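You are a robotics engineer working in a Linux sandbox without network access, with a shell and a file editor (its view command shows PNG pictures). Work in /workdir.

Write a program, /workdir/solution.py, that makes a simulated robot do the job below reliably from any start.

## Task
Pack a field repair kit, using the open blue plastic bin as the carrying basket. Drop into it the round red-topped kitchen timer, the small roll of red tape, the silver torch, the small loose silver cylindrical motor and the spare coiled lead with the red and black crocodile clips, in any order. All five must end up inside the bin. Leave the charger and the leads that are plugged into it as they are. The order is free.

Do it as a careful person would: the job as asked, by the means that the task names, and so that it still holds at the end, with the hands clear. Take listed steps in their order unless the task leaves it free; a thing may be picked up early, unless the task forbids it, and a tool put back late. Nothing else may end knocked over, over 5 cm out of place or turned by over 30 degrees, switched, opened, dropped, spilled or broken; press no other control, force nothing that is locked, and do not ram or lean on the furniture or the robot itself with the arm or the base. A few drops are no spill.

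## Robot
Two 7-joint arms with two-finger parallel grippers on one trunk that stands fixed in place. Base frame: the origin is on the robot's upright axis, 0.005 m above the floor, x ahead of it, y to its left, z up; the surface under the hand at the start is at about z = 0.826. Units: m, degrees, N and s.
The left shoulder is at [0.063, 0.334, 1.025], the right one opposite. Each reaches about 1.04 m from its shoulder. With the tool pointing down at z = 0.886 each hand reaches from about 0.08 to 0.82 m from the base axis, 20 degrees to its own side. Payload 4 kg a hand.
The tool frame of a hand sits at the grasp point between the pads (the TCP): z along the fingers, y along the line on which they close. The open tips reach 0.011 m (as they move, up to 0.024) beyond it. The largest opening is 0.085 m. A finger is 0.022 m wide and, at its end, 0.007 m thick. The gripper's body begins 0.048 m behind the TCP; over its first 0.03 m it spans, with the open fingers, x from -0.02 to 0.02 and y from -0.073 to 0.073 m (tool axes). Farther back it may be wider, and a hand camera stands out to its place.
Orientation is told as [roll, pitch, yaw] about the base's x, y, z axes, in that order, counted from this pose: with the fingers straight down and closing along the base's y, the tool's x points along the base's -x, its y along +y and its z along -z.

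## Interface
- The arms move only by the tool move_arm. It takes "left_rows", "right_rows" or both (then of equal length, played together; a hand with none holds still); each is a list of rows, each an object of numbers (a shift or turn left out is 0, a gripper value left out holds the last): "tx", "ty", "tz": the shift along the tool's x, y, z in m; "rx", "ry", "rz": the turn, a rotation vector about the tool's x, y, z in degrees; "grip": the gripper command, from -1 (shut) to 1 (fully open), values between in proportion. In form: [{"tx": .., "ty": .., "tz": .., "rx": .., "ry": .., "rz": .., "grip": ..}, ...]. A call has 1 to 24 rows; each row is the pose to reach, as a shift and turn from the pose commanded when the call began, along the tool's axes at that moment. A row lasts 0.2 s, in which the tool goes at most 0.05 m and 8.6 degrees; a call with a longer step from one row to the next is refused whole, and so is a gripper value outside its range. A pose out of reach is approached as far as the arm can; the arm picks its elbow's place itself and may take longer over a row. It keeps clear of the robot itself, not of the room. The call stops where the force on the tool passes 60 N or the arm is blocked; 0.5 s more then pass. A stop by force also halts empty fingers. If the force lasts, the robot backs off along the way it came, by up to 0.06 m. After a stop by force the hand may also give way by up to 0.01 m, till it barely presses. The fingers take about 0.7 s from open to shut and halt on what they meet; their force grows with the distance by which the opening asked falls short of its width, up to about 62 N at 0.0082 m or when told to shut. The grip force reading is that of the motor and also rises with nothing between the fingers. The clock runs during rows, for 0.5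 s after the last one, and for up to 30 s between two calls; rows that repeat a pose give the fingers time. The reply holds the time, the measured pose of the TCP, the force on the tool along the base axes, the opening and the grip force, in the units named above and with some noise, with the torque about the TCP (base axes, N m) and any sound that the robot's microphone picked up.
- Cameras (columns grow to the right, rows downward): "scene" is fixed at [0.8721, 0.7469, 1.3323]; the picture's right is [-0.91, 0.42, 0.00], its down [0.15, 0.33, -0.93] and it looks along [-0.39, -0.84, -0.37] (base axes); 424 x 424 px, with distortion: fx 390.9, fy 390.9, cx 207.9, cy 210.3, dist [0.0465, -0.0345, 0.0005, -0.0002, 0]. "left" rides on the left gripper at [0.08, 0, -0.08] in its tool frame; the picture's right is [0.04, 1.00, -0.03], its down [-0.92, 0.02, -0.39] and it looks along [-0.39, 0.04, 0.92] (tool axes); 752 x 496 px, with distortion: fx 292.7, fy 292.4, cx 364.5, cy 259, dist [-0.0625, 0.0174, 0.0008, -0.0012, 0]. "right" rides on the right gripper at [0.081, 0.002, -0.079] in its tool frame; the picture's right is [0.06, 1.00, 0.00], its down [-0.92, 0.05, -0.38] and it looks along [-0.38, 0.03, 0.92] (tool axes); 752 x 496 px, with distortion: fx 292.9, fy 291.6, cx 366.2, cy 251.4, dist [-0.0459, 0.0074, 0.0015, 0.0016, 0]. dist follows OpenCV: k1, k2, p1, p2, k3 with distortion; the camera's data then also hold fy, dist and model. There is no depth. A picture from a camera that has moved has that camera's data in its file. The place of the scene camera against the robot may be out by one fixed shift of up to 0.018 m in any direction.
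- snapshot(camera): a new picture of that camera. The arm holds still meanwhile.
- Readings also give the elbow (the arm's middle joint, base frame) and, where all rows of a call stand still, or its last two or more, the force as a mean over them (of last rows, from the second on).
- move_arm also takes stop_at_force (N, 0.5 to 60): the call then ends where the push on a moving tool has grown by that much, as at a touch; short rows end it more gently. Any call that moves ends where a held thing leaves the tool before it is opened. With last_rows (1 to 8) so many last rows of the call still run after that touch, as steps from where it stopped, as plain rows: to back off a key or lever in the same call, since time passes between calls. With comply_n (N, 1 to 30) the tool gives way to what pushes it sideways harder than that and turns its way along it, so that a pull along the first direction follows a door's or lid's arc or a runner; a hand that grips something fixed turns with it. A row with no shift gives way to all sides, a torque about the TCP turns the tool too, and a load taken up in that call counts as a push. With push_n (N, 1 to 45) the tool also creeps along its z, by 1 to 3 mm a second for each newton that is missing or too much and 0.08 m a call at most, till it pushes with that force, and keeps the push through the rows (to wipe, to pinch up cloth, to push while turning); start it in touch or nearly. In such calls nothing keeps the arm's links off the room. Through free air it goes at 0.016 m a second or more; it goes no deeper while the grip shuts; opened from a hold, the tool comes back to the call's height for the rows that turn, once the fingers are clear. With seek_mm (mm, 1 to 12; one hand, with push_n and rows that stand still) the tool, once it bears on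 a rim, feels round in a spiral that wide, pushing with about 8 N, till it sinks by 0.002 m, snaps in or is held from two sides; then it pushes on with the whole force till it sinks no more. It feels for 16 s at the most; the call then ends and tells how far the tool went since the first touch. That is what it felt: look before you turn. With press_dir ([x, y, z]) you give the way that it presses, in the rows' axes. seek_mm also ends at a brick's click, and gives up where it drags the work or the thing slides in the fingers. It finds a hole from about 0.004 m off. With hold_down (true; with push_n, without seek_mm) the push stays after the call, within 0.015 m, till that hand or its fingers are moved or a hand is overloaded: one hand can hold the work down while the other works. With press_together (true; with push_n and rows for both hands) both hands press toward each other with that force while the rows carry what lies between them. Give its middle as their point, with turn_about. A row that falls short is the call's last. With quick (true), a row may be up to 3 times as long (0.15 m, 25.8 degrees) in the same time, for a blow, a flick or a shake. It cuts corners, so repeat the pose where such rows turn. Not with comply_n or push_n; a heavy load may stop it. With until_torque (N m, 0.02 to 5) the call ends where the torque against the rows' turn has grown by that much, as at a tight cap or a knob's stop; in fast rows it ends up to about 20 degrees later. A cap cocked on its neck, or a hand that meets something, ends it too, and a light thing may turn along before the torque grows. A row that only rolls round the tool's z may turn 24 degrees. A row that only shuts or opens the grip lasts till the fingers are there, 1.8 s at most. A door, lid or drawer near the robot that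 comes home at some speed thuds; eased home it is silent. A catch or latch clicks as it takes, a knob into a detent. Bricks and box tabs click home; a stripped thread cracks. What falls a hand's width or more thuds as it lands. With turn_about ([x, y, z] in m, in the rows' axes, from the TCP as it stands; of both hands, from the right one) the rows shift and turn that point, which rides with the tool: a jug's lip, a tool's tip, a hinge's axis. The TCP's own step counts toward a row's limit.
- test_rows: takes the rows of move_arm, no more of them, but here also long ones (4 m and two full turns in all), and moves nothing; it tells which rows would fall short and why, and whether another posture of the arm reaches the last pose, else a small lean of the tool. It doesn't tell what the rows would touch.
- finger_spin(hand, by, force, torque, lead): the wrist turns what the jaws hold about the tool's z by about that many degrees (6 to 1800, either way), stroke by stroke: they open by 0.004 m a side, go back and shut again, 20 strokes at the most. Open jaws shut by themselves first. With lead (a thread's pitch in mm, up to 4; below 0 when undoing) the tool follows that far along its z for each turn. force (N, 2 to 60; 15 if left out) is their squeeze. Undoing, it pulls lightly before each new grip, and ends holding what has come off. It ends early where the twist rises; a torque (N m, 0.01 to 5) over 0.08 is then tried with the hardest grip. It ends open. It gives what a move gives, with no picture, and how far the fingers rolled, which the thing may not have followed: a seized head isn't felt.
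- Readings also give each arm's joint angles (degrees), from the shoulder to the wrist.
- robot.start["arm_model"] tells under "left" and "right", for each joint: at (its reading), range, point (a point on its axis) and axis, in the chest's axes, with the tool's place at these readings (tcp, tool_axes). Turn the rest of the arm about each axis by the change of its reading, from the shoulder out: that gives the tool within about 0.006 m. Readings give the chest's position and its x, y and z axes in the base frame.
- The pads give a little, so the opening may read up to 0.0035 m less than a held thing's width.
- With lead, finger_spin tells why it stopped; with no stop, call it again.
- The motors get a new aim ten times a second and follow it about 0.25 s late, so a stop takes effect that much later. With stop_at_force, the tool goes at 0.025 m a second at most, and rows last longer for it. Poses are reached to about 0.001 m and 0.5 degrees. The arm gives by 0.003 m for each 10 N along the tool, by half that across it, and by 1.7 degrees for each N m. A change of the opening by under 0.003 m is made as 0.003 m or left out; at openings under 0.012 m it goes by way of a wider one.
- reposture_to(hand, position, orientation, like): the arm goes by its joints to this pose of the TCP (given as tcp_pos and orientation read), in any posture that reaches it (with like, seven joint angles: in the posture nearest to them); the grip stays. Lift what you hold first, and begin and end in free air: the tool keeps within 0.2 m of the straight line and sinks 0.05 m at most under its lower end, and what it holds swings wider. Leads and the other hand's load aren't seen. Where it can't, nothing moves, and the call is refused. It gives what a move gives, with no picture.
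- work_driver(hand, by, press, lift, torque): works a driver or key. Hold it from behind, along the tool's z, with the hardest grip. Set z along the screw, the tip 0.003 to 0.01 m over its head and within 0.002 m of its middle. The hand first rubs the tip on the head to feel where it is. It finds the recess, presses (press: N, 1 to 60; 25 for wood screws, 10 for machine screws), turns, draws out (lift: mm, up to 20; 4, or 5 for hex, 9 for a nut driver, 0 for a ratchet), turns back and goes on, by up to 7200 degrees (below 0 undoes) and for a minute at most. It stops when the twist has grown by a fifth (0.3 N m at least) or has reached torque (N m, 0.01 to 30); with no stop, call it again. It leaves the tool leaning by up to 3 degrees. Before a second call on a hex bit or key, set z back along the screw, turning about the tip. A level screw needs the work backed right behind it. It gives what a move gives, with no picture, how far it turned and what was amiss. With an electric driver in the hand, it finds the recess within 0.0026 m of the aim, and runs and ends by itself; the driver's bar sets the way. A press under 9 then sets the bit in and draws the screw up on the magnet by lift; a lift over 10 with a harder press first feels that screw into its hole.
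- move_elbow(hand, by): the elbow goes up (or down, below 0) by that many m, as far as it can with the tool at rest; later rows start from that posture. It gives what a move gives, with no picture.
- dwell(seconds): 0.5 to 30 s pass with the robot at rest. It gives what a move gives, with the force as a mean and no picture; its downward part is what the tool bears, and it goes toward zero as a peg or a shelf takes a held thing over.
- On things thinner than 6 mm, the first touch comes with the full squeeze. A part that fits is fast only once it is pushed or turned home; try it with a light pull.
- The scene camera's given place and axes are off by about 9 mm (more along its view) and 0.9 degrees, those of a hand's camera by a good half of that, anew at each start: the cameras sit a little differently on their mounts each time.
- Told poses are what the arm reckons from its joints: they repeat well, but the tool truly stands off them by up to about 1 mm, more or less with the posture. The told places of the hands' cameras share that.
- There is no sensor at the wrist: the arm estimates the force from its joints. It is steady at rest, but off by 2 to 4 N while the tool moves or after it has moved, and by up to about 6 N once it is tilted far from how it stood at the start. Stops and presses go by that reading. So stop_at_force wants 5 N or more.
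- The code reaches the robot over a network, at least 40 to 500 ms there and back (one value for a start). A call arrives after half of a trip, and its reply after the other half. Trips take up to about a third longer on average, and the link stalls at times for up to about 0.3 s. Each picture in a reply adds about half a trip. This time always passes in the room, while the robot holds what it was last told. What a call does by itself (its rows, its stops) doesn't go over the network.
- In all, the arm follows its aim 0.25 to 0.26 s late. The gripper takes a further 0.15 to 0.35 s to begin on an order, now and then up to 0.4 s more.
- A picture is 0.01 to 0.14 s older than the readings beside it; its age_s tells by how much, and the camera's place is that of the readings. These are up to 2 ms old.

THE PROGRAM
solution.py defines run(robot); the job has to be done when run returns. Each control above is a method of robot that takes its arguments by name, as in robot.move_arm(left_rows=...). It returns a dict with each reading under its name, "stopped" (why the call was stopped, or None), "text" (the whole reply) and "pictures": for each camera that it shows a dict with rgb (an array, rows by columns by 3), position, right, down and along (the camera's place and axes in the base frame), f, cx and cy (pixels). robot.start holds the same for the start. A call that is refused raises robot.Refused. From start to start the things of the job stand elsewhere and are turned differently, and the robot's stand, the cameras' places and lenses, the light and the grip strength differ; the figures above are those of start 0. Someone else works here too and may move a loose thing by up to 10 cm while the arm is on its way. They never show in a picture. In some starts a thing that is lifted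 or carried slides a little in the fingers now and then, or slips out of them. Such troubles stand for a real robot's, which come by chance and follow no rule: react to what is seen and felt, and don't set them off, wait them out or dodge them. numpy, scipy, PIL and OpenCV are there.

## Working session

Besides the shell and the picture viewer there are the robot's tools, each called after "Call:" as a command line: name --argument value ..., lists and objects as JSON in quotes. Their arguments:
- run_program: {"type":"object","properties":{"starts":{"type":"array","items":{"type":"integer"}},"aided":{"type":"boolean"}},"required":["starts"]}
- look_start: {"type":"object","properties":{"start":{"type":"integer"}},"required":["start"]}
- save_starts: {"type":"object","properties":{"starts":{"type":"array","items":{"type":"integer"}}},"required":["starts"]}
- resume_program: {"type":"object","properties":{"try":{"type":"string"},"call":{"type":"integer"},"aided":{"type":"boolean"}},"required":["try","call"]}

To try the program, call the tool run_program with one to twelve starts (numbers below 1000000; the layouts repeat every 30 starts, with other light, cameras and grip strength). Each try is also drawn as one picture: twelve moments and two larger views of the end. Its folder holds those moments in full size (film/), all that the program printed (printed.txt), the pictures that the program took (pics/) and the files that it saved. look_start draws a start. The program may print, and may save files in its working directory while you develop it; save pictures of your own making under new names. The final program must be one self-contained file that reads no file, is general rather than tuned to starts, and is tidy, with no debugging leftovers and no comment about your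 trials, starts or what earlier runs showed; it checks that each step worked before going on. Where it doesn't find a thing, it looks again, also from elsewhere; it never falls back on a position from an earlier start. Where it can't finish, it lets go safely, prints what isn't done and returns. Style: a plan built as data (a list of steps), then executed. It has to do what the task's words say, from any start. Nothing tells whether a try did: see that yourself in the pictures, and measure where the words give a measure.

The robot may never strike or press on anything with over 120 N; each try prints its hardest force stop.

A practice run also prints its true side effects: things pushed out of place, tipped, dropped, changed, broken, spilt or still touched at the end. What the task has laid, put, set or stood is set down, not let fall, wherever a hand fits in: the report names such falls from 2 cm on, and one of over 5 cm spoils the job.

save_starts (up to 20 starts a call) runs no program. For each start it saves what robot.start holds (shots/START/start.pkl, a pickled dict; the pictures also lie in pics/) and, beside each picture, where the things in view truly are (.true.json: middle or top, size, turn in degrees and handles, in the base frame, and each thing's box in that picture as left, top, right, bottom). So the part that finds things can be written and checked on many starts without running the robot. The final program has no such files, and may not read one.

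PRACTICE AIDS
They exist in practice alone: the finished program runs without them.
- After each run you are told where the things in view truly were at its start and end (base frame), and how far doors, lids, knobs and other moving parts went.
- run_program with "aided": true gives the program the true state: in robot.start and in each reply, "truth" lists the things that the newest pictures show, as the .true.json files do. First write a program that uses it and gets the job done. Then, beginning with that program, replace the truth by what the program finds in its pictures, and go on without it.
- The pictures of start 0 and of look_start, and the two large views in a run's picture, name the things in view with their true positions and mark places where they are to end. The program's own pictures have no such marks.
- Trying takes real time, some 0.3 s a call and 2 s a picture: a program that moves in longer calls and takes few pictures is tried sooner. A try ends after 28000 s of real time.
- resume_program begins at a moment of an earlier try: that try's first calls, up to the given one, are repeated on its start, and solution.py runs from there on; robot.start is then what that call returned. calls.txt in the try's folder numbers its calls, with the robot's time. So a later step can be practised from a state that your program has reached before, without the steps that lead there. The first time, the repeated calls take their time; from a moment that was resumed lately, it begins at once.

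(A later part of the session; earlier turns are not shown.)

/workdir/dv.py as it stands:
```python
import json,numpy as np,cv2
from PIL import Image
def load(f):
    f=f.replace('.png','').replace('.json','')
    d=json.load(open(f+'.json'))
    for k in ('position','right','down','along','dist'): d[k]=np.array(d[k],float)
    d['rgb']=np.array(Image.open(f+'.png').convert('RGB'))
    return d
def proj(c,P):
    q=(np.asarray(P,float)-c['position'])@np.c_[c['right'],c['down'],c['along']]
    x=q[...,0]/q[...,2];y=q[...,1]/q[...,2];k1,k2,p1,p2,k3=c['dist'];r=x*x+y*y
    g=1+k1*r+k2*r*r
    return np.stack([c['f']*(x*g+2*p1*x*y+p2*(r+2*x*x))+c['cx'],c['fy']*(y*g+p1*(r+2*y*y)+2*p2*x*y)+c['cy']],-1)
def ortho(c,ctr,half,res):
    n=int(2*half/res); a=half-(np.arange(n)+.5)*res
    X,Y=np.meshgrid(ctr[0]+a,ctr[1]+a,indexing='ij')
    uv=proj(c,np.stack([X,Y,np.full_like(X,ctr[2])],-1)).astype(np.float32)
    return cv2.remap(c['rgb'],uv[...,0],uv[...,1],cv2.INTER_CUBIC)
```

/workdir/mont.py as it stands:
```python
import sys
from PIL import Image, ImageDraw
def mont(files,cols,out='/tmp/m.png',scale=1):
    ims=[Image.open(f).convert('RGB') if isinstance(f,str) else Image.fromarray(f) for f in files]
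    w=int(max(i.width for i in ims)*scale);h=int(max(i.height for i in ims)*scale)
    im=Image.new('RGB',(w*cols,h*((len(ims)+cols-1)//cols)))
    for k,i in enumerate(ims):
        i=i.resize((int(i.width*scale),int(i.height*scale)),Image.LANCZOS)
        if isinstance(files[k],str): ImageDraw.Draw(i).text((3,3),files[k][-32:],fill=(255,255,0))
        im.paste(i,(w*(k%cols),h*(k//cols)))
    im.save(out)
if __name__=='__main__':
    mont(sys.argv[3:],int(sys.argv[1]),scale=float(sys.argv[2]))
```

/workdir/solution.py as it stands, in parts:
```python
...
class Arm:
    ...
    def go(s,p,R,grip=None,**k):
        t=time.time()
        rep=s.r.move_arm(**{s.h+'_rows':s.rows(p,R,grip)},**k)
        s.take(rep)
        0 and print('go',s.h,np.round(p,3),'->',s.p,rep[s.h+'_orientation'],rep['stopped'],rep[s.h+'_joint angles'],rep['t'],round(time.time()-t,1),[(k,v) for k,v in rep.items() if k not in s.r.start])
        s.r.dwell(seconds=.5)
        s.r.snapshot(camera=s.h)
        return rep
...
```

View /tmp/m.png

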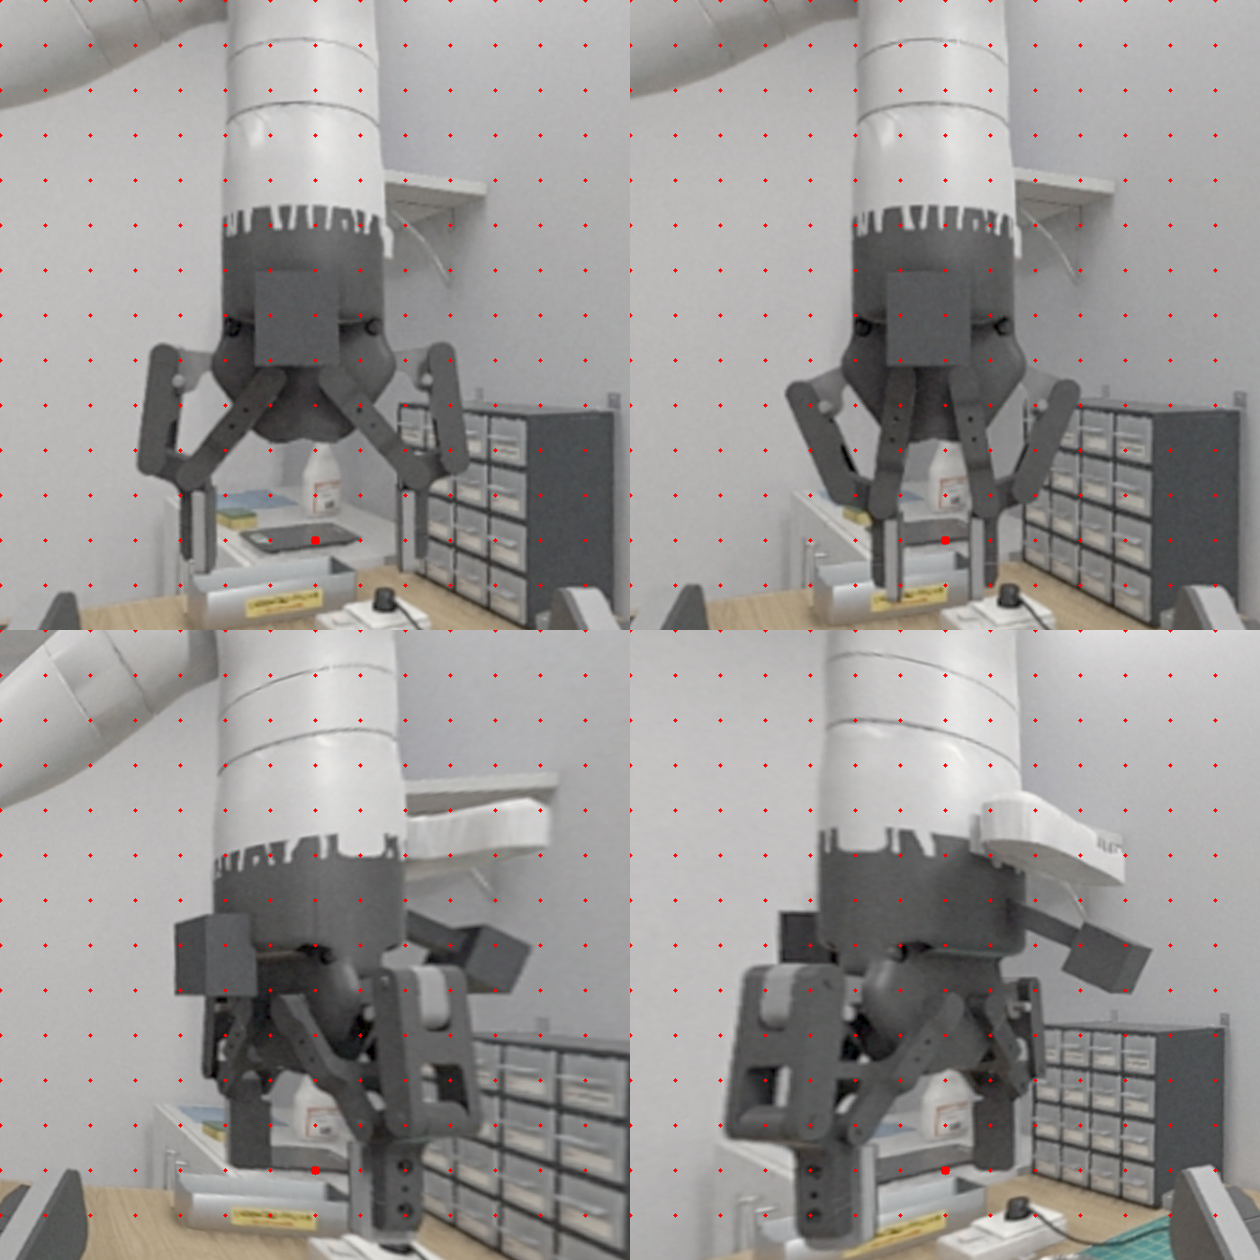

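```bash
mkdir -p /workdir/src && cd /workdir && cat > src/a_geometry.py <<'E'
"""Packs the timer, the tape, the torch, the motor and the clip lead into the blue bin.

The hands' cameras survey the bench and are calibrated on its top. Each thing is then
measured from close by, gripped, lowered into a free part of the bin and checked there.
Lengths are in metres and angles in degrees, in the robot's base frame.
"""
import itertools
from dataclasses import dataclass, field, replace

import cv2
import numpy as np
from scipy import ndimage, optimize
from scipy.spatial.transform import Rotation

UP = np.array([0.0, 0.0, 1.0])
TOOL_DOWN = np.diag([-1.0, 1.0, -1.0])
FULL_OPENING = 0.085
CAMERA_LEAN = 24.0          # tilt of the tool at which its camera looks about straight down


# ---------------------------------------------------------------- geometry

def wrap(angle, period=360.0):
    return (angle + period / 2) % period - period / 2


def direction(angle):
    return np.array([np.cos(np.radians(angle)), np.sin(np.radians(angle)), 0.0])


def bearing(vector):
    return float(np.degrees(np.arctan2(vector[1], vector[0])))


def about_z(angle):
    return np.column_stack([direction(angle), direction(angle + 90), UP])


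def apart(a, b):
    """Distance in the plane of the bench."""
    return float(np.hypot(a[0] - b[0], a[1] - b[1]))


def at_height(point, z):
    return np.array([point[0], point[1], z])


@dataclass
class Pose:
    """A tool pose: the camera is on the side `heading`; `tilt` swings the tips that way."""
    point: np.ndarray
    heading: float
    tilt: float = 0.0

    @property
    def axes(self):
        ahead, t = direction(self.heading), np.radians(self.tilt)
        return np.column_stack([np.cos(t) * ahead + np.sin(t) * UP, direction(self.heading - 90),
                                np.sin(t) * ahead - np.cos(t) * UP])

    def moved(self, shift):
        return replace(self, point=self.point + shift)

    def at_height(self, z):
        return replace(self, point=at_height(self.point, z))

    def carry(self, points):
        return points @ self.axes.T + self.point


def tip_reach(opening):
    """How far the finger tips stand beyond the TCP; they swing forward as they shut."""
    return np.sqrt(0.0666 ** 2 - (0.0125 + opening / 2) ** 2) - 0.0265 if False else \
        0.024 - 0.013 * (opening / FULL_OPENING) ** 2.4


def bar(start, end, half_x, half_thick, step):
    """Points on a bar between two (y, z) places of the tool frame."""
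    start, end = np.array(start), np.array(end)
    length = np.linalg.norm(end - start)
    along = (end - start) / length
    spans = [np.linspace(low, high, int(np.ceil((high - low) / step)) + 1)
             for low, high in ((-half_x, half_x), (0, length), (-half_thick, half_thick))]
    x, s, t = np.meshgrid(*spans, indexing="ij")
    skin = np.ones(x.shape, bool)
    skin[1:-1, 1:-1, 1:-1] = False
    yz = start + s[skin][:, None] * along + t[skin][:, None] * [-along[1], along[0]]
    return np.column_stack([x[skin], yz])


def hand_parts(opening, step=0.008):
    """The hand's outline at an opening, as named point sets in the tool frame."""
    half, tip, shut = opening / 2, tip_reach(opening), 1 - opening / FULL_OPENING
    knuckle = (0.062 - 0.007 * shut ** 2, -0.081 + 0.024 * shut)
    parts = []
    for side in ([1, 1, 1], [1, -1, 1]):
        parts += [("pad", side * bar((half + 0.0035, tip), (half + 0.0035, tip - 0.037), 0.011, 0.0035, step / 2)),
                  ("finger", side * bar((half + 0.01, tip - 0.006), (half + 0.01, tip - 0.04), 0.011, 0.003, step)),
                  ("link", side * bar((half + 0.024, tip - 0.04), knuckle, 0.0175, 0.0065, step)),
                  ("link", side * bar((knuckle[0], knuckle[1] + 0.004), (knuckle[0], knuckle[1] - 0.006),
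                                      0.0175, 0.0065, step)),
                  ("link", side * bar((half + 0.008, tip - 0.037), (0.013, -0.072), 0.02, 0.006, step))]
    turn, z = np.meshgrid(np.linspace(0, 2 * np.pi, 24, endpoint=False), np.arange(-0.09, -0.33, -1.5 * step))
    return parts + [
        ("palm", bar((0, -0.046), (0, -0.09), 0.024, 0.028, step)),
        ("wrist", np.column_stack([0.039 * np.cos(turn).ravel(), 0.039 * np.sin(turn).ravel(), z.ravel()])),
        ("box", bar((0, -0.073), (0, -0.112), 0.016, 0.017, step) + [-0.051, 0, 0]),
        ("camera", bar((0, -0.072), (0, -0.112), 0.021, 0.019, step) + [0.086, 0, 0]),
        ("camera", bar((0, -0.135), (0, -0.168), 0.018, 0.047, step) + [0.055, 0, 0])]


# ---------------------------------------------------------------- pictures

@dataclass
class Grid:
    """A square-celled patch of a level plane; rows run along x and columns along y."""
    centre: np.ndarray
    half: tuple
    cell: float

    @property
    def shape(self):
        return tuple(2 * int(round(h / self.cell)) + 1 for h in self.half)

    def place(self, row, column):
        return np.stack([self.centre[0] + (np.asarray(row) - self.shape[0] // 2) * self.cell,
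                         self.centre[1] + (np.asarray(column) - self.shape[1] // 2) * self.cell], -1)

    def index(self, points):
        return (np.asarray(points)[..., :2] - self.centre[:2]) / self.cell + np.array(self.shape) // 2

    def points(self, z):
        xy = self.place(*np.indices(self.shape))
        return np.dstack([xy, np.full(self.shape, z)])


class View:
    """One picture of a hand's camera. `mount` is that camera's correction: a shift and a turn."""

    def __init__(self, picture, mount, hand_outline=()):
        self.rgb = np.ascontiguousarray(picture["rgb"], np.uint8)
        self.told_place = np.array(picture["position"], float)
        self.told_axes = np.column_stack([picture[k] for k in ("right", "down", "along")])
        self.lens = np.array([[picture["f"], 0, picture["cx"]],
                              [0, picture.get("fy", picture["f"]), picture["cy"]], [0, 0, 1]])
        self.dist = np.array(picture.get("dist", np.zeros(5)), float)
        self.mount = mount
        rows, columns = self.rgb.shape[:2]
        corners = np.array([[0, 0], [columns, 0], [0, rows], [columns, rows]])
        self.widest = 1.1 * (self.undistort(corners) ** 2).sum(1).max()
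        self.clear = ~self.silhouette(hand_outline, grow=16)

    @property
    def place(self):
        return self.told_place + self.told_axes @ self.mount[:3]

    @property
    def axes(self):
        return self.told_axes @ cv2.Rodrigues(self.mount[3:])[0]

    def undistort(self, pixels):
        pixels = np.asarray(pixels, float).reshape(-1, 1, 2)
        stop = (cv2.TERM_CRITERIA_COUNT, 30, 0)
        return cv2.undistortPointsIter(pixels, self.lens, self.dist, None, None, stop).reshape(-1, 2)

    def project(self, points):
        """Pixels of points; those outside the lens's field come out far off the picture."""
        local = (np.asarray(points) - self.place) @ self.axes
        depth = np.maximum(local[..., 2], 1e-4)
        x, y = local[..., 0] / depth, local[..., 1] / depth
        k1, k2, p1, p2, k3 = self.dist
        r2 = x * x + y * y
        gain = 1 + r2 * (k1 + r2 * (k2 + r2 * k3))
        u = self.lens[0, 0] * (x * gain + 2 * p1 * x * y + p2 * (r2 + 2 * x * x)) + self.lens[0, 2]
        v = self.lens[1, 1] * (y * gain + 2 * p2 * x * y + p1 * (r2 + 2 * y * y)) + self.lens[1, 2]
        return np.where((r2 < self.widest)[..., None], np.stack([u, v], -1), -1e4)

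    def rays(self, pixels):
        flat = self.undistort(pixels)
        return np.column_stack([flat, np.ones(len(flat))]) @ self.axes.T

    def on_plane(self, pixels, z):
        rays = self.rays(pixels)
        return self.place + rays * ((z - self.place[2]) / rays[:, 2:])

    def slide(self, point, z):
        """Where the line of sight through a point has the height z."""
        return self.place + (point - self.place) * (z - self.place[2]) / (point[2] - self.place[2])

    def silhouette(self, bodies, grow=0):
        """The pixels that some convex point sets cover."""
        mask = np.zeros(self.rgb.shape[:2], np.uint8)
        for body in bodies:
            pixels = self.project(body)
            pixels = pixels[pixels[:, 0] > -1e3]
            if len(pixels) > 2:
                hull = cv2.convexHull(np.round(pixels).astype(np.int32))
                cv2.fillConvexPoly(mask, hull, 1)
                if grow:
                    cv2.polylines(mask, [hull], True, 1, 2 * grow)
        return mask > 0

    def sample(self, image, points):
        """Values of a picture-sized array at some points in the room, 0 outside the picture."""
        pixels = self.project(points)
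        return ndimage.map_coordinates(image, [pixels[..., 1], pixels[..., 0]], np.float32, order=1)

    def top(self, grid, z):
        """The picture laid onto a level plane, and the cells that it shows."""
        pixels = self.project(grid.points(z)).astype(np.float32)
        return (cv2.remap(self.rgb, pixels, None, cv2.INTER_LINEAR, borderMode=cv2.BORDER_REPLICATE),
                cv2.remap(self.clear.view(np.uint8), pixels, None, cv2.INTER_NEAREST) > 0)


# ---------------------------------------------------------------- bench height and camera mounts

def rough_bench_height(views, heights):
    """The height at which the pictures, laid onto a level plane, agree best."""
    grid = Grid(np.array([0.65, 0.0]), (0.3, 0.5), 0.004)

    def agreement(z):
        layers = []
        for view in views:
            rgb, seen = view.top(grid, z)
            light = np.log(rgb.astype(np.float32) + 10)
            layers.append((cv2.GaussianBlur(light, (0, 0), 1.2) - cv2.GaussianBlur(light, (0, 0), 4),
                           ndimage.binary_erosion(seen, iterations=5)))
        total = weight = 0.0
        for (a, seen_a), (b, seen_b) in itertools.combinations(layers, 2):
            both = seen_a & seen_b
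            a, b = np.tanh(a[both] / 0.08), np.tanh(b[both] / 0.08)
            total += (a * b).sum()
            weight += np.sqrt((a * a).sum() * (b * b).sum())
        return total / (weight + 100)

    return float(max(heights, key=agreement))


def matched_pixels(views, z, search):
    """Patches of the mat found again in other views: (view, pixels, other view, pixels there)."""
    grid, radius = Grid(np.array([0.72, 0.0]), (0.33, 0.6), 0.001), 18
    layers = []
    for view in views:
        rgb, seen = view.top(grid, z)
        light = np.log(rgb[..., 0].astype(np.float32) + rgb[..., 1] + 20)
        detail = cv2.GaussianBlur(light, (0, 0), 1.2) - cv2.GaussianBlur(light, (0, 0), 5)
        span = 2 * (radius + search) + 3
        whole = cv2.erode(seen.view(np.uint8), np.ones((span, span), np.uint8), borderValue=0) > 0
        on_mat = cv2.blur(is_mat(cv2.medianBlur(rgb, 11)).astype(np.float32), (2 * radius + 5,) * 2) > 0.97
        layers.append((detail, whole & on_mat))
    matches = []
    for i, j in itertools.combinations(range(len(views)), 2):
        cells = np.argwhere((layers[i][1] & layers[j][1])[::24, ::24]) * 24
        pairs = []
        for row, column in cells:
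            patch, area = (layers[k][0][row - r:row + r + 1, column - r:column + r + 1]
                           for k, r in ((i, radius), (j, radius + search)))
            score = cv2.matchTemplate(area, patch, cv2.TM_CCOEFF_NORMED)
            r, c = np.unravel_index(score.argmax(), score.shape)
            if score[r, c] > 0.7 and 0 < min(r, c) and max(r, c) < 2 * search:
                pairs.append((row, column, row + r - search + peak_offset(score[r - 1:r + 2, c]),
                              column + c - search + peak_offset(score[r, c - 1:c + 2])))
        if len(pairs) >= 5:
            pairs = np.array(pairs)
            a, b = (np.column_stack([grid.place(*part.T), np.full(len(pairs), z)])
                    for part in (pairs[:, :2], pairs[:, 2:]))
            matches.append((views[i], views[i].project(a), views[j], views[j].project(b)))
    return matches


def peak_offset(three):
    return 0.5 * (three[0] - three[2]) / min(three[0] - 2 * three[1] + three[2], -1e-9)


def calibrate(views, mounts, z):
    """Corrects the mounts in place so that all views agree on the mat; gives its height and the misfit."""
    spread = np.tile([0.003] * 3 + [0.006] * 3, len(mounts))
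    misfit = np.inf
    for search in (12, 8, 4):
        matches = matched_pixels(views, z, search)
        if not matches:
            break

        def errors(x):
            for mount, values in zip(mounts, (x[1:] * spread).reshape(-1, 6)):
                mount[:] = values
            gaps = [(a.on_plane(pa, x[0] / 100) - b.on_plane(pb, x[0] / 100))[:, :2].ravel() / 0.0005
                    for a, pa, b, pb in matches]
            return np.concatenate(gaps + [2 * x[1:]])

        fit = optimize.least_squares(errors, np.r_[100 * z, np.concatenate(mounts) / spread],
                                     loss="soft_l1", max_nfev=25)
        misfit = 0.0005 * float(np.median(np.abs(errors(fit.x))))
        z = fit.x[0] / 100
    return z, misfit


E
sed -i 's/    return np.sqrt(0.0666.*$/    return 0.024 - 0.013 * (opening \/ FULL_OPENING) ** 2.4/; /^        0.024 - 0.013/d' src/a_geometry.py
cat > src/b_vision.py <<'E'
def hue_sat_val(rgb):
    return np.moveaxis(cv2.cvtColor(rgb.astype(np.float32) / 255, cv2.COLOR_RGB2HSV), -1, 0)


def is_mat(rgb):
    hue, sat, val = hue_sat_val(rgb)
    return (hue > 140) & (hue < 208) & (sat > 0.25) & (val > 0.08)


E
cat > t1.py <<'E'
exec(open('src/a_geometry.py').read()+open('src/b_vision.py').read())
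import pickle,json,time,glob
from dv import load
from mont import mont
o=[]
for s in range(20):
    d=pickle.load(open(f'shots/{s}/start.pkl','rb'))
    T={t['name']:t for f in glob.glob(f'shots/{s}/pics/*.true.json') for t in json.load(open(f))['things']}
    V=[]
    for h in('left','right'):
        R=Rotation.from_euler('xyz',d[h+'_orientation'],degrees=True).as_matrix()@TOOL_DOWN
        V.append(View(d['pictures'][h],np.zeros(6),[p@R.T+d[h+'_tcp_pos'] for n,p in hand_parts(.085) if n!='camera']))
    t=time.time()
    z=rough_bench_height(V,np.arange(.68,.96,.005))
    print(s,round(z,3),T['kitchen timer']['foot_top_z'][0],round(time.time()-t,1))
    if s in(1,3,5):
        for v in V:
            im=v.rgb.copy();im[~v.clear,0]=200;o.append(im)
mont(o,3,scale=.5)
m=np.zeros(6)
V=[View(load(f'runs/004_start0/pics/{n}_right'),m) for n in '006 009 013 016 020 023 027 031 034'.split()]
for sub in ((0,1,2,3,4,5,6,7,8),(1,2,3,4),(0,1,2,4),(1,3,4,8),(2,5,6,7)):
    m[:]=0;t=time.time()
    print(calibrate([V[i] for i in sub],[m],.835),np.round(m[:3]*1000,1),np.round(np.degrees(m[3:]),2),time.time()-t)
E
python3 t1.py
```

```text
0 0.83 0.829 0.4
1 0.78 0.78 0.4
2 0.81 0.825 0.4
3 0.935 0.875 0.4
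4 0.78 0.758 0.4
5 0.68 0.871 0.4
6 0.86 0.862 0.4
7 0.85 0.837 0.4
8 0.745 0.755 0.4
9 0.89 0.825 0.4
10 0.68 0.839 0.4
11 0.865 0.857 0.4
12 0.92 0.851 0.4
13 0.79 0.766 0.4
14 0.805 0.782 0.4
15 0.925 0.87 0.4
16 0.77 0.773 0.4
17 0.78 0.777 0.4
18 0.77 0.747 0.4
19 0.78 0.78 0.4
(np.float64(0.829373436936925), 0.0002490432817639377) [  3.4  -5.5 -11.6] [-0.11  0.29  0.28] 7.393898248672485
(np.float64(0.8294367882502329), 0.00016601771701493795) [  2.9  -5.2 -11.1] [-0.02  0.35  0.19] 2.3857784271240234
(np.float64(0.8301807187151863), 0.00012839026385327856) [  3.3  -5.  -12.2] [-0.02  0.28  0.27] 2.0637519359588623
(np.float64(0.8289488010540151), 0.0001313654317652846) [  3.1  -4.8 -11.8] [-0.05  0.32  0.45] 2.4876084327697754
(np.float64(0.8275589200457587), 0.00012062689061920207) [ 2.5 -6.2 -6.4] [-0.13  0.27  0.39] 1.8679685592651367
```

View /tmp/m.png

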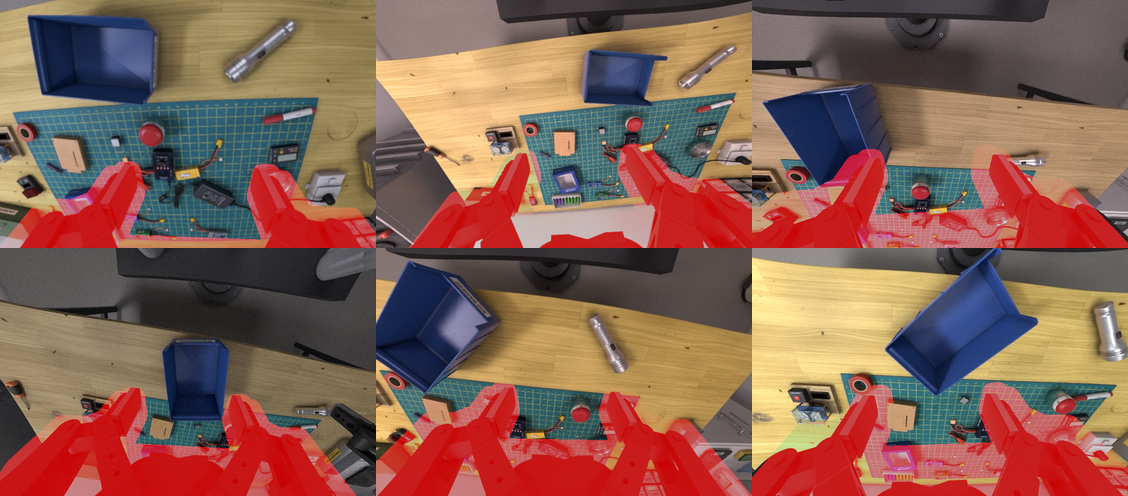

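```bash
cd /workdir && cat > t2.py <<'E'
exec(open('src/a_geometry.py').read()+open('src/b_vision.py').read())
from dv import load
from mont import mont
m=np.r_[.0034,-.0055,-.0116,np.radians([-.11,.29,.28])]
V={n:View(load(f'runs/004_start0/pics/{n}_right'),m) for n in '006 009 013 016 020 023 027 031 034'.split()}
V.update({'b'+n:View(load(f'runs/003_start0/pics/{n}_right'),m) for n in '009 013 016'.split()})
B=about_z(93);C=np.array([.463,-.18,.8255])
def rect(v,o,a,b):
    s=(np.arange(700)-350)*.0004;t=(np.arange(500)-250)*.0004
    P=(np.array(o)+s[None,:,None]*np.array(a)-t[:,None,None]*np.array(b))@B.T+C
    im=cv2.remap(v.rgb,v.project(P).astype(np.float32),None,cv2.INTER_CUBIC)
    im=np.clip(im*1.8,0,255).astype(np.uint8)
    for k in range(0,700,50):
        for j in range(0,500,50): cv2.circle(im,(k,j),1 if (k,j)!=(350,250) else 4,(255,255,0),-1)
    return im
X,Y,Z=np.eye(3)
mont([rect(V['b009'],[0,0,.126],X,Y),rect(V['b009'],[0,0,.004],X,Y),rect(V['b016'],[0,-.074,.06],X,Z),rect(V['b016'],[0,.071,.06],X,Z),rect(V['031'],[0,-.071,.06],X,Z),rect(V['020'],[0,.071,.06],X,Z)],2)
E
python3 t2.py
```

```text
(no output)
```

View /tmp/m.png

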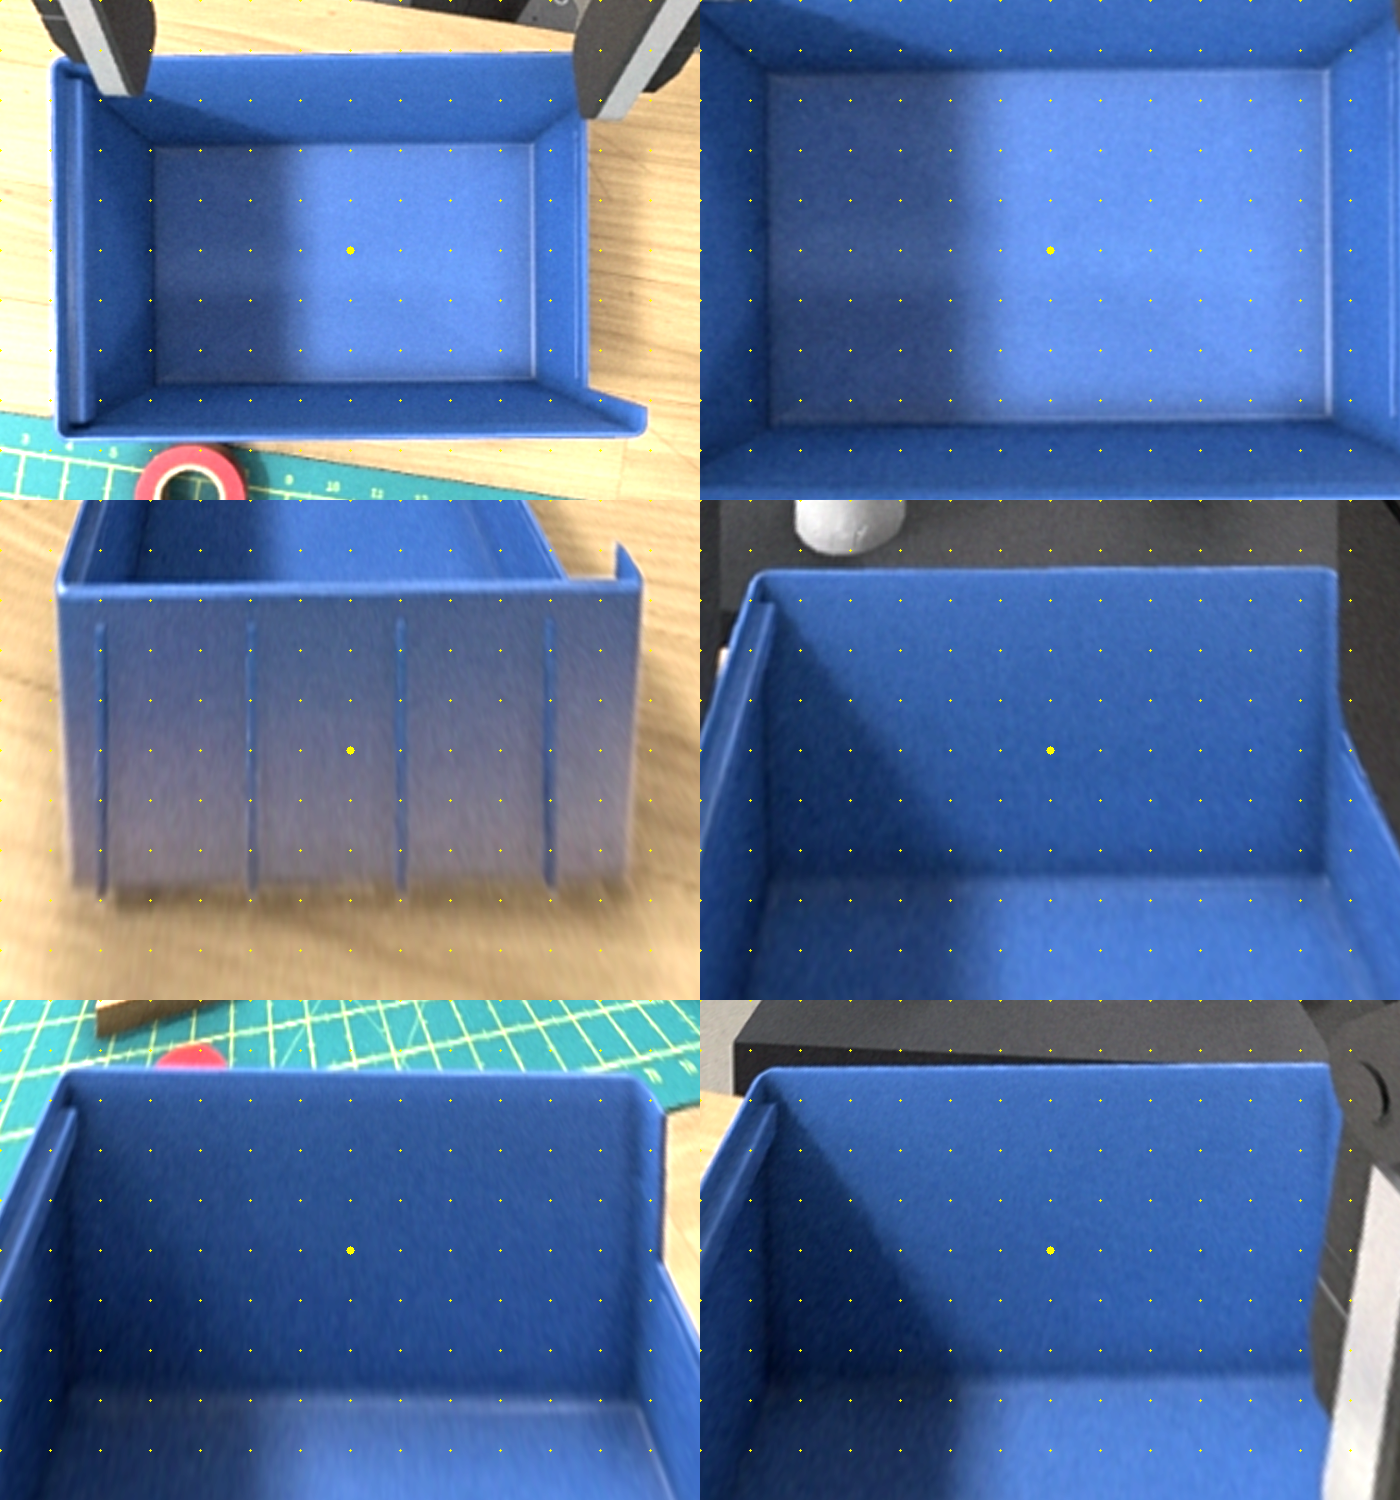

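```bash
cd /workdir && df -h . | tail -1 && python3 - <<'E'
s=open('src/a_geometry.py').read()
s=s.replace('''    """A tool pose: the camera is on the side `heading`; `tilt` swings the tips that way."""
    point: np.ndarray
    heading: float
    tilt: float = 0.0
''','''    """A tool pose. The camera is on the side `heading`; `tilt` swings the tips that way, `lean` to its left."""
    point: np.ndarray
    heading: float
    tilt: float = 0.0
    lean: float = 0.0

    @classmethod
    def of(cls, point, axes):
        angles = Rotation.from_matrix(axes * [1, -1, -1]).as_euler("ZXY", degrees=True)
        return cls(np.array(point, float), angles[0], -angles[2], angles[1])
''')
s=s.replace('''        ahead, t = direction(self.heading), np.radians(self.tilt)
        return np.column_stack([np.cos(t) * ahead + np.sin(t) * UP, direction(self.heading - 90),
                                np.sin(t) * ahead - np.cos(t) * UP])
''','''        ahead, right = direction(self.heading), direction(self.heading - 90)
        tilt, lean = np.radians([self.tilt, self.lean])
        up, right = np.cos(lean) * UP + np.sin(lean) * right, np.cos(lean) * right - np.sin(lean) * UP
        return np.column_stack([np.cos(tilt) * ahead + np.sin(tilt) * up, right,
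                                np.sin(tilt) * ahead - np.cos(tilt) * up])
''')
s=s.replace('''        self.clear = ~self.silhouette(hand_outline, grow=16)
''','''        self.hand_outline = hand_outline
        self.mask_hand()

    def mask_hand(self):
        self.clear = ~self.silhouette(self.hand_outline, grow=10 if self.mount.any() else 30)
''')
s=s.replace("def matched_pixels(views, z, search):","def matched_pixels(views, z, search, widest_turn):")
s=s.replace('''        cells = np.argwhere((layers''','''        if np.degrees(Rotation.from_matrix(views[i].axes.T @ views[j].axes).magnitude()) > widest_turn:
            continue
        cells = np.argwhere((layers''')
s=s.replace('''    for search in (12, 8, 4):
        matches = matched_pixels(views, z, search)''','''    for search, widest_turn in ((11, 40), (9, 75), (6, 180), (3, 180)):
        matches = matched_pixels(views, z, search, widest_turn)''')
s=s.replace("spread = np.tile([0.003] * 3 + [0.006] * 3, len(mounts))","spread = np.tile([0.004, 0.004, 0.008, 0.008, 0.008, 0.008], len(mounts))")
open('src/a_geometry.py','w').write(s)
E
cat > src/d_arm.py <<'E'
# ---------------------------------------------------------------- arms

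class Setback(Exception):
    """A step did not work as planned."""


class Arm:
    """One arm: its readings, its reach and its moves."""

    def __init__(self, robot, hand):
        self.robot, self.hand = robot, hand
        self.side = 1 if hand == "left" else -1
        self.reading = robot.start
        self.mount = np.zeros(6)
        self.load = None            # outline of the held thing, in the tool frame
        model = robot.start["arm_model"][hand]
        joints = np.array([model["point"][1], model["point"][3], model["point"][5], model["tcp"]])
        self.upper, self.fore, self.palm = np.linalg.norm(np.diff(joints, axis=0), axis=1)
        self.shoulder = at_height(model["point"][0], joints[0, 2]) + robot.start["chest position"]

    def read(self, name):
        return np.array(self.reading[f"{self.hand}_{name}"], float)

    @property
    def pose(self):
        axes = Rotation.from_euler("xyz", self.read("orientation"), degrees=True).as_matrix() @ TOOL_DOWN
        return Pose.of(self.read("tcp_pos"), axes)

    @property
    def opening(self):
        return float(np.clip(self.read("opening"), 0, FULL_OPENING))

    def outward(self, point):
        return bearing(point - self.shoulder)

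    def unwound(self, pose):
        """The pose's heading within the one turn that the wrist has."""
        outward = self.outward(pose.point)
        return outward + wrap(pose.heading - outward)

    def posture(self, pose):
        """Joint angles for a pose with the elbow up; None where a joint would be near its end."""
        axes = pose.axes
        wrist = pose.point - self.palm * axes[:, 2] - self.shoulder
        span = np.linalg.norm(wrist)
        if not 0.27 < span < self.upper + self.fore - 0.012:
            return None
        elbow = np.arccos((span ** 2 - self.upper ** 2 - self.fore ** 2) / (2 * self.upper * self.fore))
        lift = np.arccos(wrist[2] / span) - np.arcsin(self.fore * np.sin(elbow) / span)
        turn = np.arctan2(wrist[1], wrist[0])
        local = Rotation.from_euler("ZY", [turn, lift + elbow]).as_matrix().T @ axes
        twist, bend = np.arctan2(local[1, 2], local[0, 2]), np.arccos(np.clip(local[2, 2], -1, 1))
        roll = np.arctan2(-local[2, 1], local[2, 0])
        angles = np.degrees([-self.side * turn, lift, 0, elbow, self.side * twist, bend, self.side * roll])
        return angles if abs(angles[4]) < 100 and 12 < angles[5] < 113 and abs(angles[6]) < 150 else None

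    def reaches(self, *poses):
        return all(self.posture(pose) is not None for pose in poses)

    def line(self, start, end, step=0.03):
        """Evenly spaced poses after `start`, up to `end`."""
        a, b = (np.r_[p.point, self.unwound(p), p.tilt, p.lean] for p in (start, end))
        count = int(np.ceil(max(np.linalg.norm((b - a)[:3]) / step, np.abs(b - a)[3:].sum() / 7.5, 1)))
        return [Pose(p[:3], *p[3:]) for p in np.linspace(a, b, count + 1)[1:]]

    def follow(self, waypoints, step=0.03, **options):
        """Moves through the waypoints. Gives the reason if the move was stopped, else None."""
        poses = [p for a, b in zip([self.pose] + waypoints, waypoints) for p in self.line(a, b, step)]
        poses += poses[-1:] * 2
        for first in range(0, len(poses), 24):
            here, part = self.pose, poses[first:first + 24]
            rows = []
            for pose in part:
                turn = Rotation.from_matrix(here.axes.T @ pose.axes).as_rotvec(degrees=True)
                values = np.r_[(pose.point - here.point) @ here.axes, turn].tolist()
                rows.append(dict(zip(("tx", "ty", "tz", "rx", "ry", "rz"), values)))
            self.reading = self.robot.move_arm(**{f"{self.hand}_rows": rows}, **options)
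            if self.reading["stopped"]:
                return self.reading["stopped"]
            if np.linalg.norm(self.pose.point - part[-1].point) > 0.012:
                return "the arm fell short"
        return None

    def set_opening(self, opening):
        row = {"grip": float(np.clip(2 * opening / FULL_OPENING - 1, -1, 1))}
        self.reading = self.robot.move_arm(**{f"{self.hand}_rows": [row] * 3})

    def reposture(self, pose):
        angles = Rotation.from_matrix(pose.axes @ TOOL_DOWN).as_euler("xyz", degrees=True)
        self.reading = self.robot.reposture_to(hand=self.hand, position=pose.point.tolist(),
                                               orientation=angles.tolist(), like=self.posture(pose).tolist())

    def look(self):
        picture = self.robot.snapshot(camera=self.hand)["pictures"][self.hand]
        bodies = [points for name, points in hand_parts(self.opening) if name != "camera"]
        if self.load is not None:
            bodies.append(self.load)
        return View(picture, self.mount, [self.pose.carry(body) for body in bodies])


def viewing_pose(target, distance, heading, slant):
    """The tool pose that shows `target` above the fingers, seen `slant` off the vertical."""
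    pose = Pose(np.zeros(3), heading, CAMERA_LEAN - 10 + slant)
    sight = Pose(np.zeros(3), heading, slant).axes[:, 2]
    return pose.moved(target - distance * sight - pose.axes @ [0.08, 0.0, -0.078])


E
cat > src/x_log.py <<'E'

import pickle as _pk, time as _time
_LOG=[];_TAG=['']
_look=Arm.look
def _look2(self):
    rep={}
    snap=self.robot.snapshot
    class P:
        def snapshot(_, **k):
            rep.update(snap(**k)); return rep
    r=self.robot; self.robot=P()
    try: v=_look(self)
    finally: self.robot=r
    _LOG.append(dict(hand=self.hand,tag=_TAG[0],pos=v.told_place,point=self.pose.point,axes=self.pose.axes,opening=self.opening,load=self.load,mount=self.mount,truth=rep.get('truth'),t=self.reading['t']))
    v.n=len(_LOG)-1
    _pk.dump(_LOG,open('views.pkl','wb'))
    return v
Arm.look=_look2
E
cat > src/x_collect.py <<'E'
SURVEY = [(0.33, 0.30, 0.0, 0, 20), (0.50, 0.26, 0.0, 0, 20), (0.62, 0.30, -0.02, 0, 20), (0.62, 0.22, -0.04, 28, 15), (0.62, 0.16, -0.06, 55, 8),
          (0.70, 0.12, -0.06, -10, 42), (0.66, 0.08, -0.05, -32, 25), (0.62, 0.08, -0.06, -60, 10), (0.56, 0.08, -0.06, -88, 5), (0.36, 0.04, 0.0, -20, 20)]
def run(robot):
    arms=[Arm(robot,h) for h in('left','right')]
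    H=np.mean([a.pose.point[2] for a in arms])
    home={a.hand:Pose(np.array([.36,a.side*.56,H]),a.side*20,15) for a in arms}
    for a in arms: a.reposture(home[a.hand])
    T={t['name']:t for t in robot.start['truth']}
    for a in arms:
        V=[];_TAG[0]='survey'
        for x,y,dz,h,t in SURVEY:
            p=Pose(np.array([x,a.side*y,H+dz]),a.side*h,t)
            r=a.follow([p],step=.04)
            if r or a.posture(p) is None or abs(a.read('joint angles')-a.posture(p))[3:].max()>25: print(r,p,a.posture(p),a.read('joint angles'))
            V.append(a.look()); T.update({t['name']:t for t in _LOG[-1]['truth']})
        z0=rough_bench_height(V[:3],H-np.arange(.2,.5,.004))
        z,mis=calibrate(V,[a.mount],z0)
        print(a.hand,round(z0,3),round(z,4),T['kitchen timer']['foot_top_z'][0],round(mis*1000,2),np.round(a.mount[:3]*1000,1),np.round(np.degrees(a.mount[3:]),2))
        a.follow([home[a.hand]],step=.04)
    for a,names in((arms[0],('torch','kitchen timer','spare flywheel motor')),(arms[1],('parts bin','insulating tape','spare flywheel motor','crocodile clip lead'))):
        for n in names:
            _TAG[0]=n
            c=np.array(T[n]['centre']);c[2]=z
            near=apart(c,T['parts bin']['centre'])<.25
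            for sl in (0,22):
                for add in range(0,40,4):
                    p=viewing_pose(c+UP*(.1 if n=='parts bin' else 0),.3 if near else .23,a.outward(c),sl+add-(10 if n=='parts bin' else 0))
                    if a.reaches(p,p.moved(.02*UP)):break
                else: print('no view',n);continue
                up=lambda q: Pose(at_height(a.shoulder+(q.point-a.shoulder)*min(1,.62/apart(q.point,a.shoulder)),max(z+.2,q.point[2])),q.heading,q.tilt)
                r=a.follow([p] if sl else [up(a.pose),up(p),p],step=.04)
                if r:print(n,r)
                a.look(); T.update({t['name']:t for t in _LOG[-1]['truth']})
        a.follow([up(a.pose),home[a.hand]],step=.04)
E
cat src/a_geometry.py src/b_vision.py src/d_arm.py src/x_log.py src/x_collect.py > solution.py
```

```text
/dev/vda        252G  1.5G   80G   2% /
```

Call:
run_program --starts '[3,4]' --aided true

```text
start 3: the program ran to its end; ended at 132 s after 72 calls; force stops 0; side effects: none; picture: runs/005_start3/film.png
truly, at the start (base frame, m): crocodile clip lead middle [0.931, -0.065, 0.883], turned -96.0 degrees; parts bin middle [0.473, -0.139, 0.941], turned -85.0 degrees; torch middle [0.631, 0.415, 0.895], turned 93.0 degrees; kitchen timer middle [0.727, 0.045, 0.894], turned -23.0 degrees; insulating tape middle [0.674, -0.404, 0.886], turned -174.0 degrees; spare flywheel motor middle [0.758, -0.105, 0.883], turned -75.0 degrees
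truly, at the end (base frame, m): crocodile clip lead middle [0.931, -0.065, 0.883], turned -96.0 degrees; parts bin middle [0.473, -0.139, 0.941], turned -85.0 degrees; torch middle [0.631, 0.415, 0.895], turned 93.0 degrees; kitchen timer middle [0.727, 0.045, 0.894], turned -23.0 degrees; insulating tape middle [0.674, -0.404, 0.886], turned -174.0 degrees; spare flywheel motor middle [0.758, -0.105, 0.883], turned -75.0 degrees; rev button middle [0.676, -0.6, 0.905], slid to -0.0 (shut 0.0, open 0.002)
truly, parts that move: rev button slides from 0 (shut) to 2 (open) mm: -0 at the start, -0 to -0 on the way, -0 at the end; timer dial turns from 0 (shut) to 355 (open) degrees: 0 at the start, 0 to 0 on the way, 0 at the end; charger start button slides from 0 (shut) to 2 (open) mm: -0 at the start, -0 to -0 on the way, -0 at the end; cell button slides from 0 (shut) to 2 (open) mm: -0 at the start, -0 to -0 on the way, -0 at the end; charge current dial turns from 0 (shut) to 250 (open) degrees: 50 at the start, 50 to 50 on the way, 50 at the end; magazine follower slides from 0 (shut) to 71 (open) mm: -0 at the start, -0 to -0 on the way, -0 at the end; upper feed lip turns from 0 (shut) to 10 (open) degrees: -0 at the start, -0 to -0 on the way, -0 at the end; left flywheel turns from 0 (shut) to 360 (open) degrees: 0 at the start, 0 to 0 on the way, 0 at the end
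None Pose(point=array([0.62   , 0.08   , 1.15625]), heading=-60, tilt=10, lean=0.0) [ 20.87883841  41.96974088   0.          24.92288019  -6.51999876
 105.22338644  36.97352913] [ 14.1  45.  -33.7  22.8  19.9 106.8  30.3]
None Pose(point=array([0.56   , 0.08   , 1.15625]), heading=-88, tilt=5, lean=0.0) [ 24.07148453  36.21030101   0.          35.19452219  -4.67957057
 106.34147942  62.52282599] [ 12.5  39.2 -38.1  35.1  20.6 106.8  52.1]
left 0.884 0.8761 0.875 0.28 [-6.7  2.5  5.9] [-0.    0.04 -0.44]
right 0.868 0.8759 0.875 0.15 [ 1.3  6.9 -7.5] [-0.32 -0.33 -0.54]
no view torch

start 4: the program ran to its end; ended at 154 s after 65 calls; force stops 0; side effects: none; picture: runs/005_start4/film.png
truly, at the start (base frame, m): crocodile clip lead middle [0.765, -0.183, 0.765], turned -96.0 degrees; parts bin middle [0.359, -0.18, 0.811], turned 175.0 degrees; torch middle [0.434, 0.025, 0.776], turned -115.0 degrees; kitchen timer middle [0.61, -0.052, 0.775], turned -126.0 degrees; insulating tape middle [0.542, -0.449, 0.767], turned 26.0 degrees; spare flywheel motor middle [0.688, -0.282, 0.766], turned 47.0 degrees; timer dial middle [0.61, -0.052, 0.803], turned to 0.0 degrees (shut 0.0, open 355.0); charge current dial middle [0.686, -0.088, 0.788], turned to 50.0 degrees (shut 0.0, open 250.0); yellow pack main plug middle [0.659, 0.069, 0.762], turned 65.0 degrees; yellow pack black wire middle [0.705, 0.039, 0.764]; balance charger middle [0.703, -0.091, 0.772], turned -99.0 degrees; yellow pack red wire middle [0.708, 0.041, 0.764]; yellow pack black balance wire middle [0.714, 0.032, 0.76]; yellow pack yellow balance wire middle [0.715, 0.033, 0.76]; yellow pack white balance wire middle [0.717, 0.033, 0.76]; yellow pack red balance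 wire middle [0.719, 0.033, 0.76]
truly, at the end (base frame, m): crocodile clip lead middle [0.765, -0.183, 0.765], turned -96.0 degrees; parts bin middle [0.359, -0.18, 0.811], turned 175.0 degrees; torch middle [0.434, 0.025, 0.776], turned -115.0 degrees; kitchen timer middle [0.61, -0.052, 0.775], turned -126.0 degrees; insulating tape middle [0.542, -0.449, 0.767], turned 26.0 degrees; spare flywheel motor middle [0.688, -0.282, 0.766], turned 47.0 degrees; rev button middle [0.543, -0.645, 0.784], slid to -0.0 (shut 0.0, open 0.001); left flywheel middle [0.595, -0.598, 0.801], turned to 0.0 degrees (shut 0.0, open 360.0); right flywheel middle [0.591, -0.635, 0.801], turned to 0.0 degrees (shut 0.0, open 360.0)
truly, parts that move: timer dial turns from 0 (shut) to 355 (open) degrees: 0 at the start, 0 to 0 on the way, 0 at the end; charge current dial turns from 0 (shut) to 250 (open) degrees: 50 at the start, 50 to 50 on the way, 50 at the end; left flywheel turns from 0 (shut) to 360 (open) degrees: 0 at the start, 0 to 0 on the way, 0 at the end; magazine follower slides from 0 (shut) to 62 (open) mm: -0 at the start, -0 to -0 on the way, -0 at the end; upper feed lip turns from 0 (shut) to 10 (open) degrees: -0 at the start, -0 to -0 on the way, -0 at the end; rev button slides from 0 (shut) to 1 (open) mm: -0 at the start, -0 to -0 on the way, -0 at the end; right flywheel turns from 0 (shut) to 360 (open) degrees: 0 at the start, 0 to 0 on the way, 0 at the end; cell button slides from 0 (shut) to 1 (open) mm: -0 at the start, -0 to -0 on the way, -0 at the end
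None Pose(point=array([0.66  , 0.08  , 1.0365]), heading=-32, tilt=25, lean=0.0) [20.26619251 30.68195169  0.         72.13821621 -6.19413909 52.80181775
 14.41498104] [ -2.8  37.1 -43.5  71.2  27.9  55.9  -7.5]
None Pose(point=array([0.62  , 0.08  , 1.0265]), heading=-60, tilt=10, lean=0.0) [20.87884001 37.68726504  0.         57.16400125 -6.44522414 77.43655192
 40.10011065] [  0.8  45.4 -50.   55.9  29.9  81.4  20. ]
None Pose(point=array([0.56  , 0.08  , 1.0265]), heading=-88, tilt=5, lean=0.0) [24.07148573 33.88430128  0.         63.31303046 -4.55097755 80.62980514
 64.58465565] [ -0.1  43.8 -55.5  61.6  31.3  86.2  41.4]
left 0.766 0.7586 0.758 0.18 [-0.2  4.1  3.1] [-0.08 -0.27  0.37]
None Pose(point=array([ 0.66  , -0.08  ,  1.0365]), heading=32, tilt=25, lean=0.0) [20.2868081  30.68863544  0.         72.13011879 -6.18342928 52.80105612
 14.38970064] [ -1.   36.2 -39.8  71.   24.8  55.7  -5.7]
None Pose(point=array([ 0.62  , -0.08  ,  1.0265]), heading=60, tilt=10, lean=0.0) [20.89760087 37.69449216  0.         57.15407478 -6.44260319 77.43713621
 40.08076902] [  2.3  43.9 -45.   56.4  26.   79.9  22.1]
None Pose(point=array([ 0.56  , -0.08  ,  1.0265]), heading=88, tilt=5, lean=0.0) [24.0906238  33.89294755  0.         63.30119985 -4.55021007 80.63147299
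 64.56521618] [  1.   42.8 -52.1  61.6  28.8  85.6  43. ]
right 0.75 0.7593 0.758 0.17 [-0.2  3.2 -7.5] [ 0.04 -0.47 -0.48]
no view torch
no view kitchen timer
no view insulating tape
no view spare flywheel motor
no view crocodile clip lead
```

```bash
cd /workdir && python3 - <<'E'
s=open('src/d_arm.py').read()
s=s.replace('''        twist, bend = np.arctan2(local[1, 2], local[0, 2]), np.arccos(np.clip(local[2, 2], -1, 1))
        roll = np.arctan2(-local[2, 1], local[2, 0])
''','''        sign = 1 if local[0, 2] > 0 else -1
        twist, bend = np.arctan2(sign * local[1, 2], sign * local[0, 2]), sign * np.arccos(min(local[2, 2], 1))
        roll = np.arctan2(-sign * local[2, 1], sign * local[2, 0])
''')
s=s.replace("abs(angles[4]) < 100 and 12 < angles[5] < 113 and abs(angles[6]) < 150","abs(angles[5]) < 113 and abs(wrap(pose.heading - self.outward(pose.point))) < 150")
s=s.replace("def viewing_pose(target, distance, heading, slant):","def viewing_pose(target, distance, heading, slant, lean=0.0):")
s=s.replace("CAMERA_LEAN - 10 + slant)","CAMERA_LEAN - 10 + slant, lean)").replace("heading, slant).axes","heading, slant, lean).axes")
open('src/d_arm.py','w').write(s)
s=open('src/x_collect.py').read()
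s=s.replace("sl+add-(10 if n=='parts bin' else 0))","add,sl*(.5 if n=='parts bin' else 1)*np.sign(np.cross(direction(a.outward(c)),T['parts bin']['centre']-c)[2]))")
s=s.replace(" or abs(a.read('joint angles')-a.posture(p))[3:].max()>25","")
open('src/x_collect.py','w').write(s)
E
cat src/a_geometry.py src/b_vision.py src/d_arm.py src/x_log.py src/x_collect.py > solution.py; ls runs/005_start3
```

```text
calls.txt
film
film.png
pics
printed.txt
solution.py
views.pkl
```

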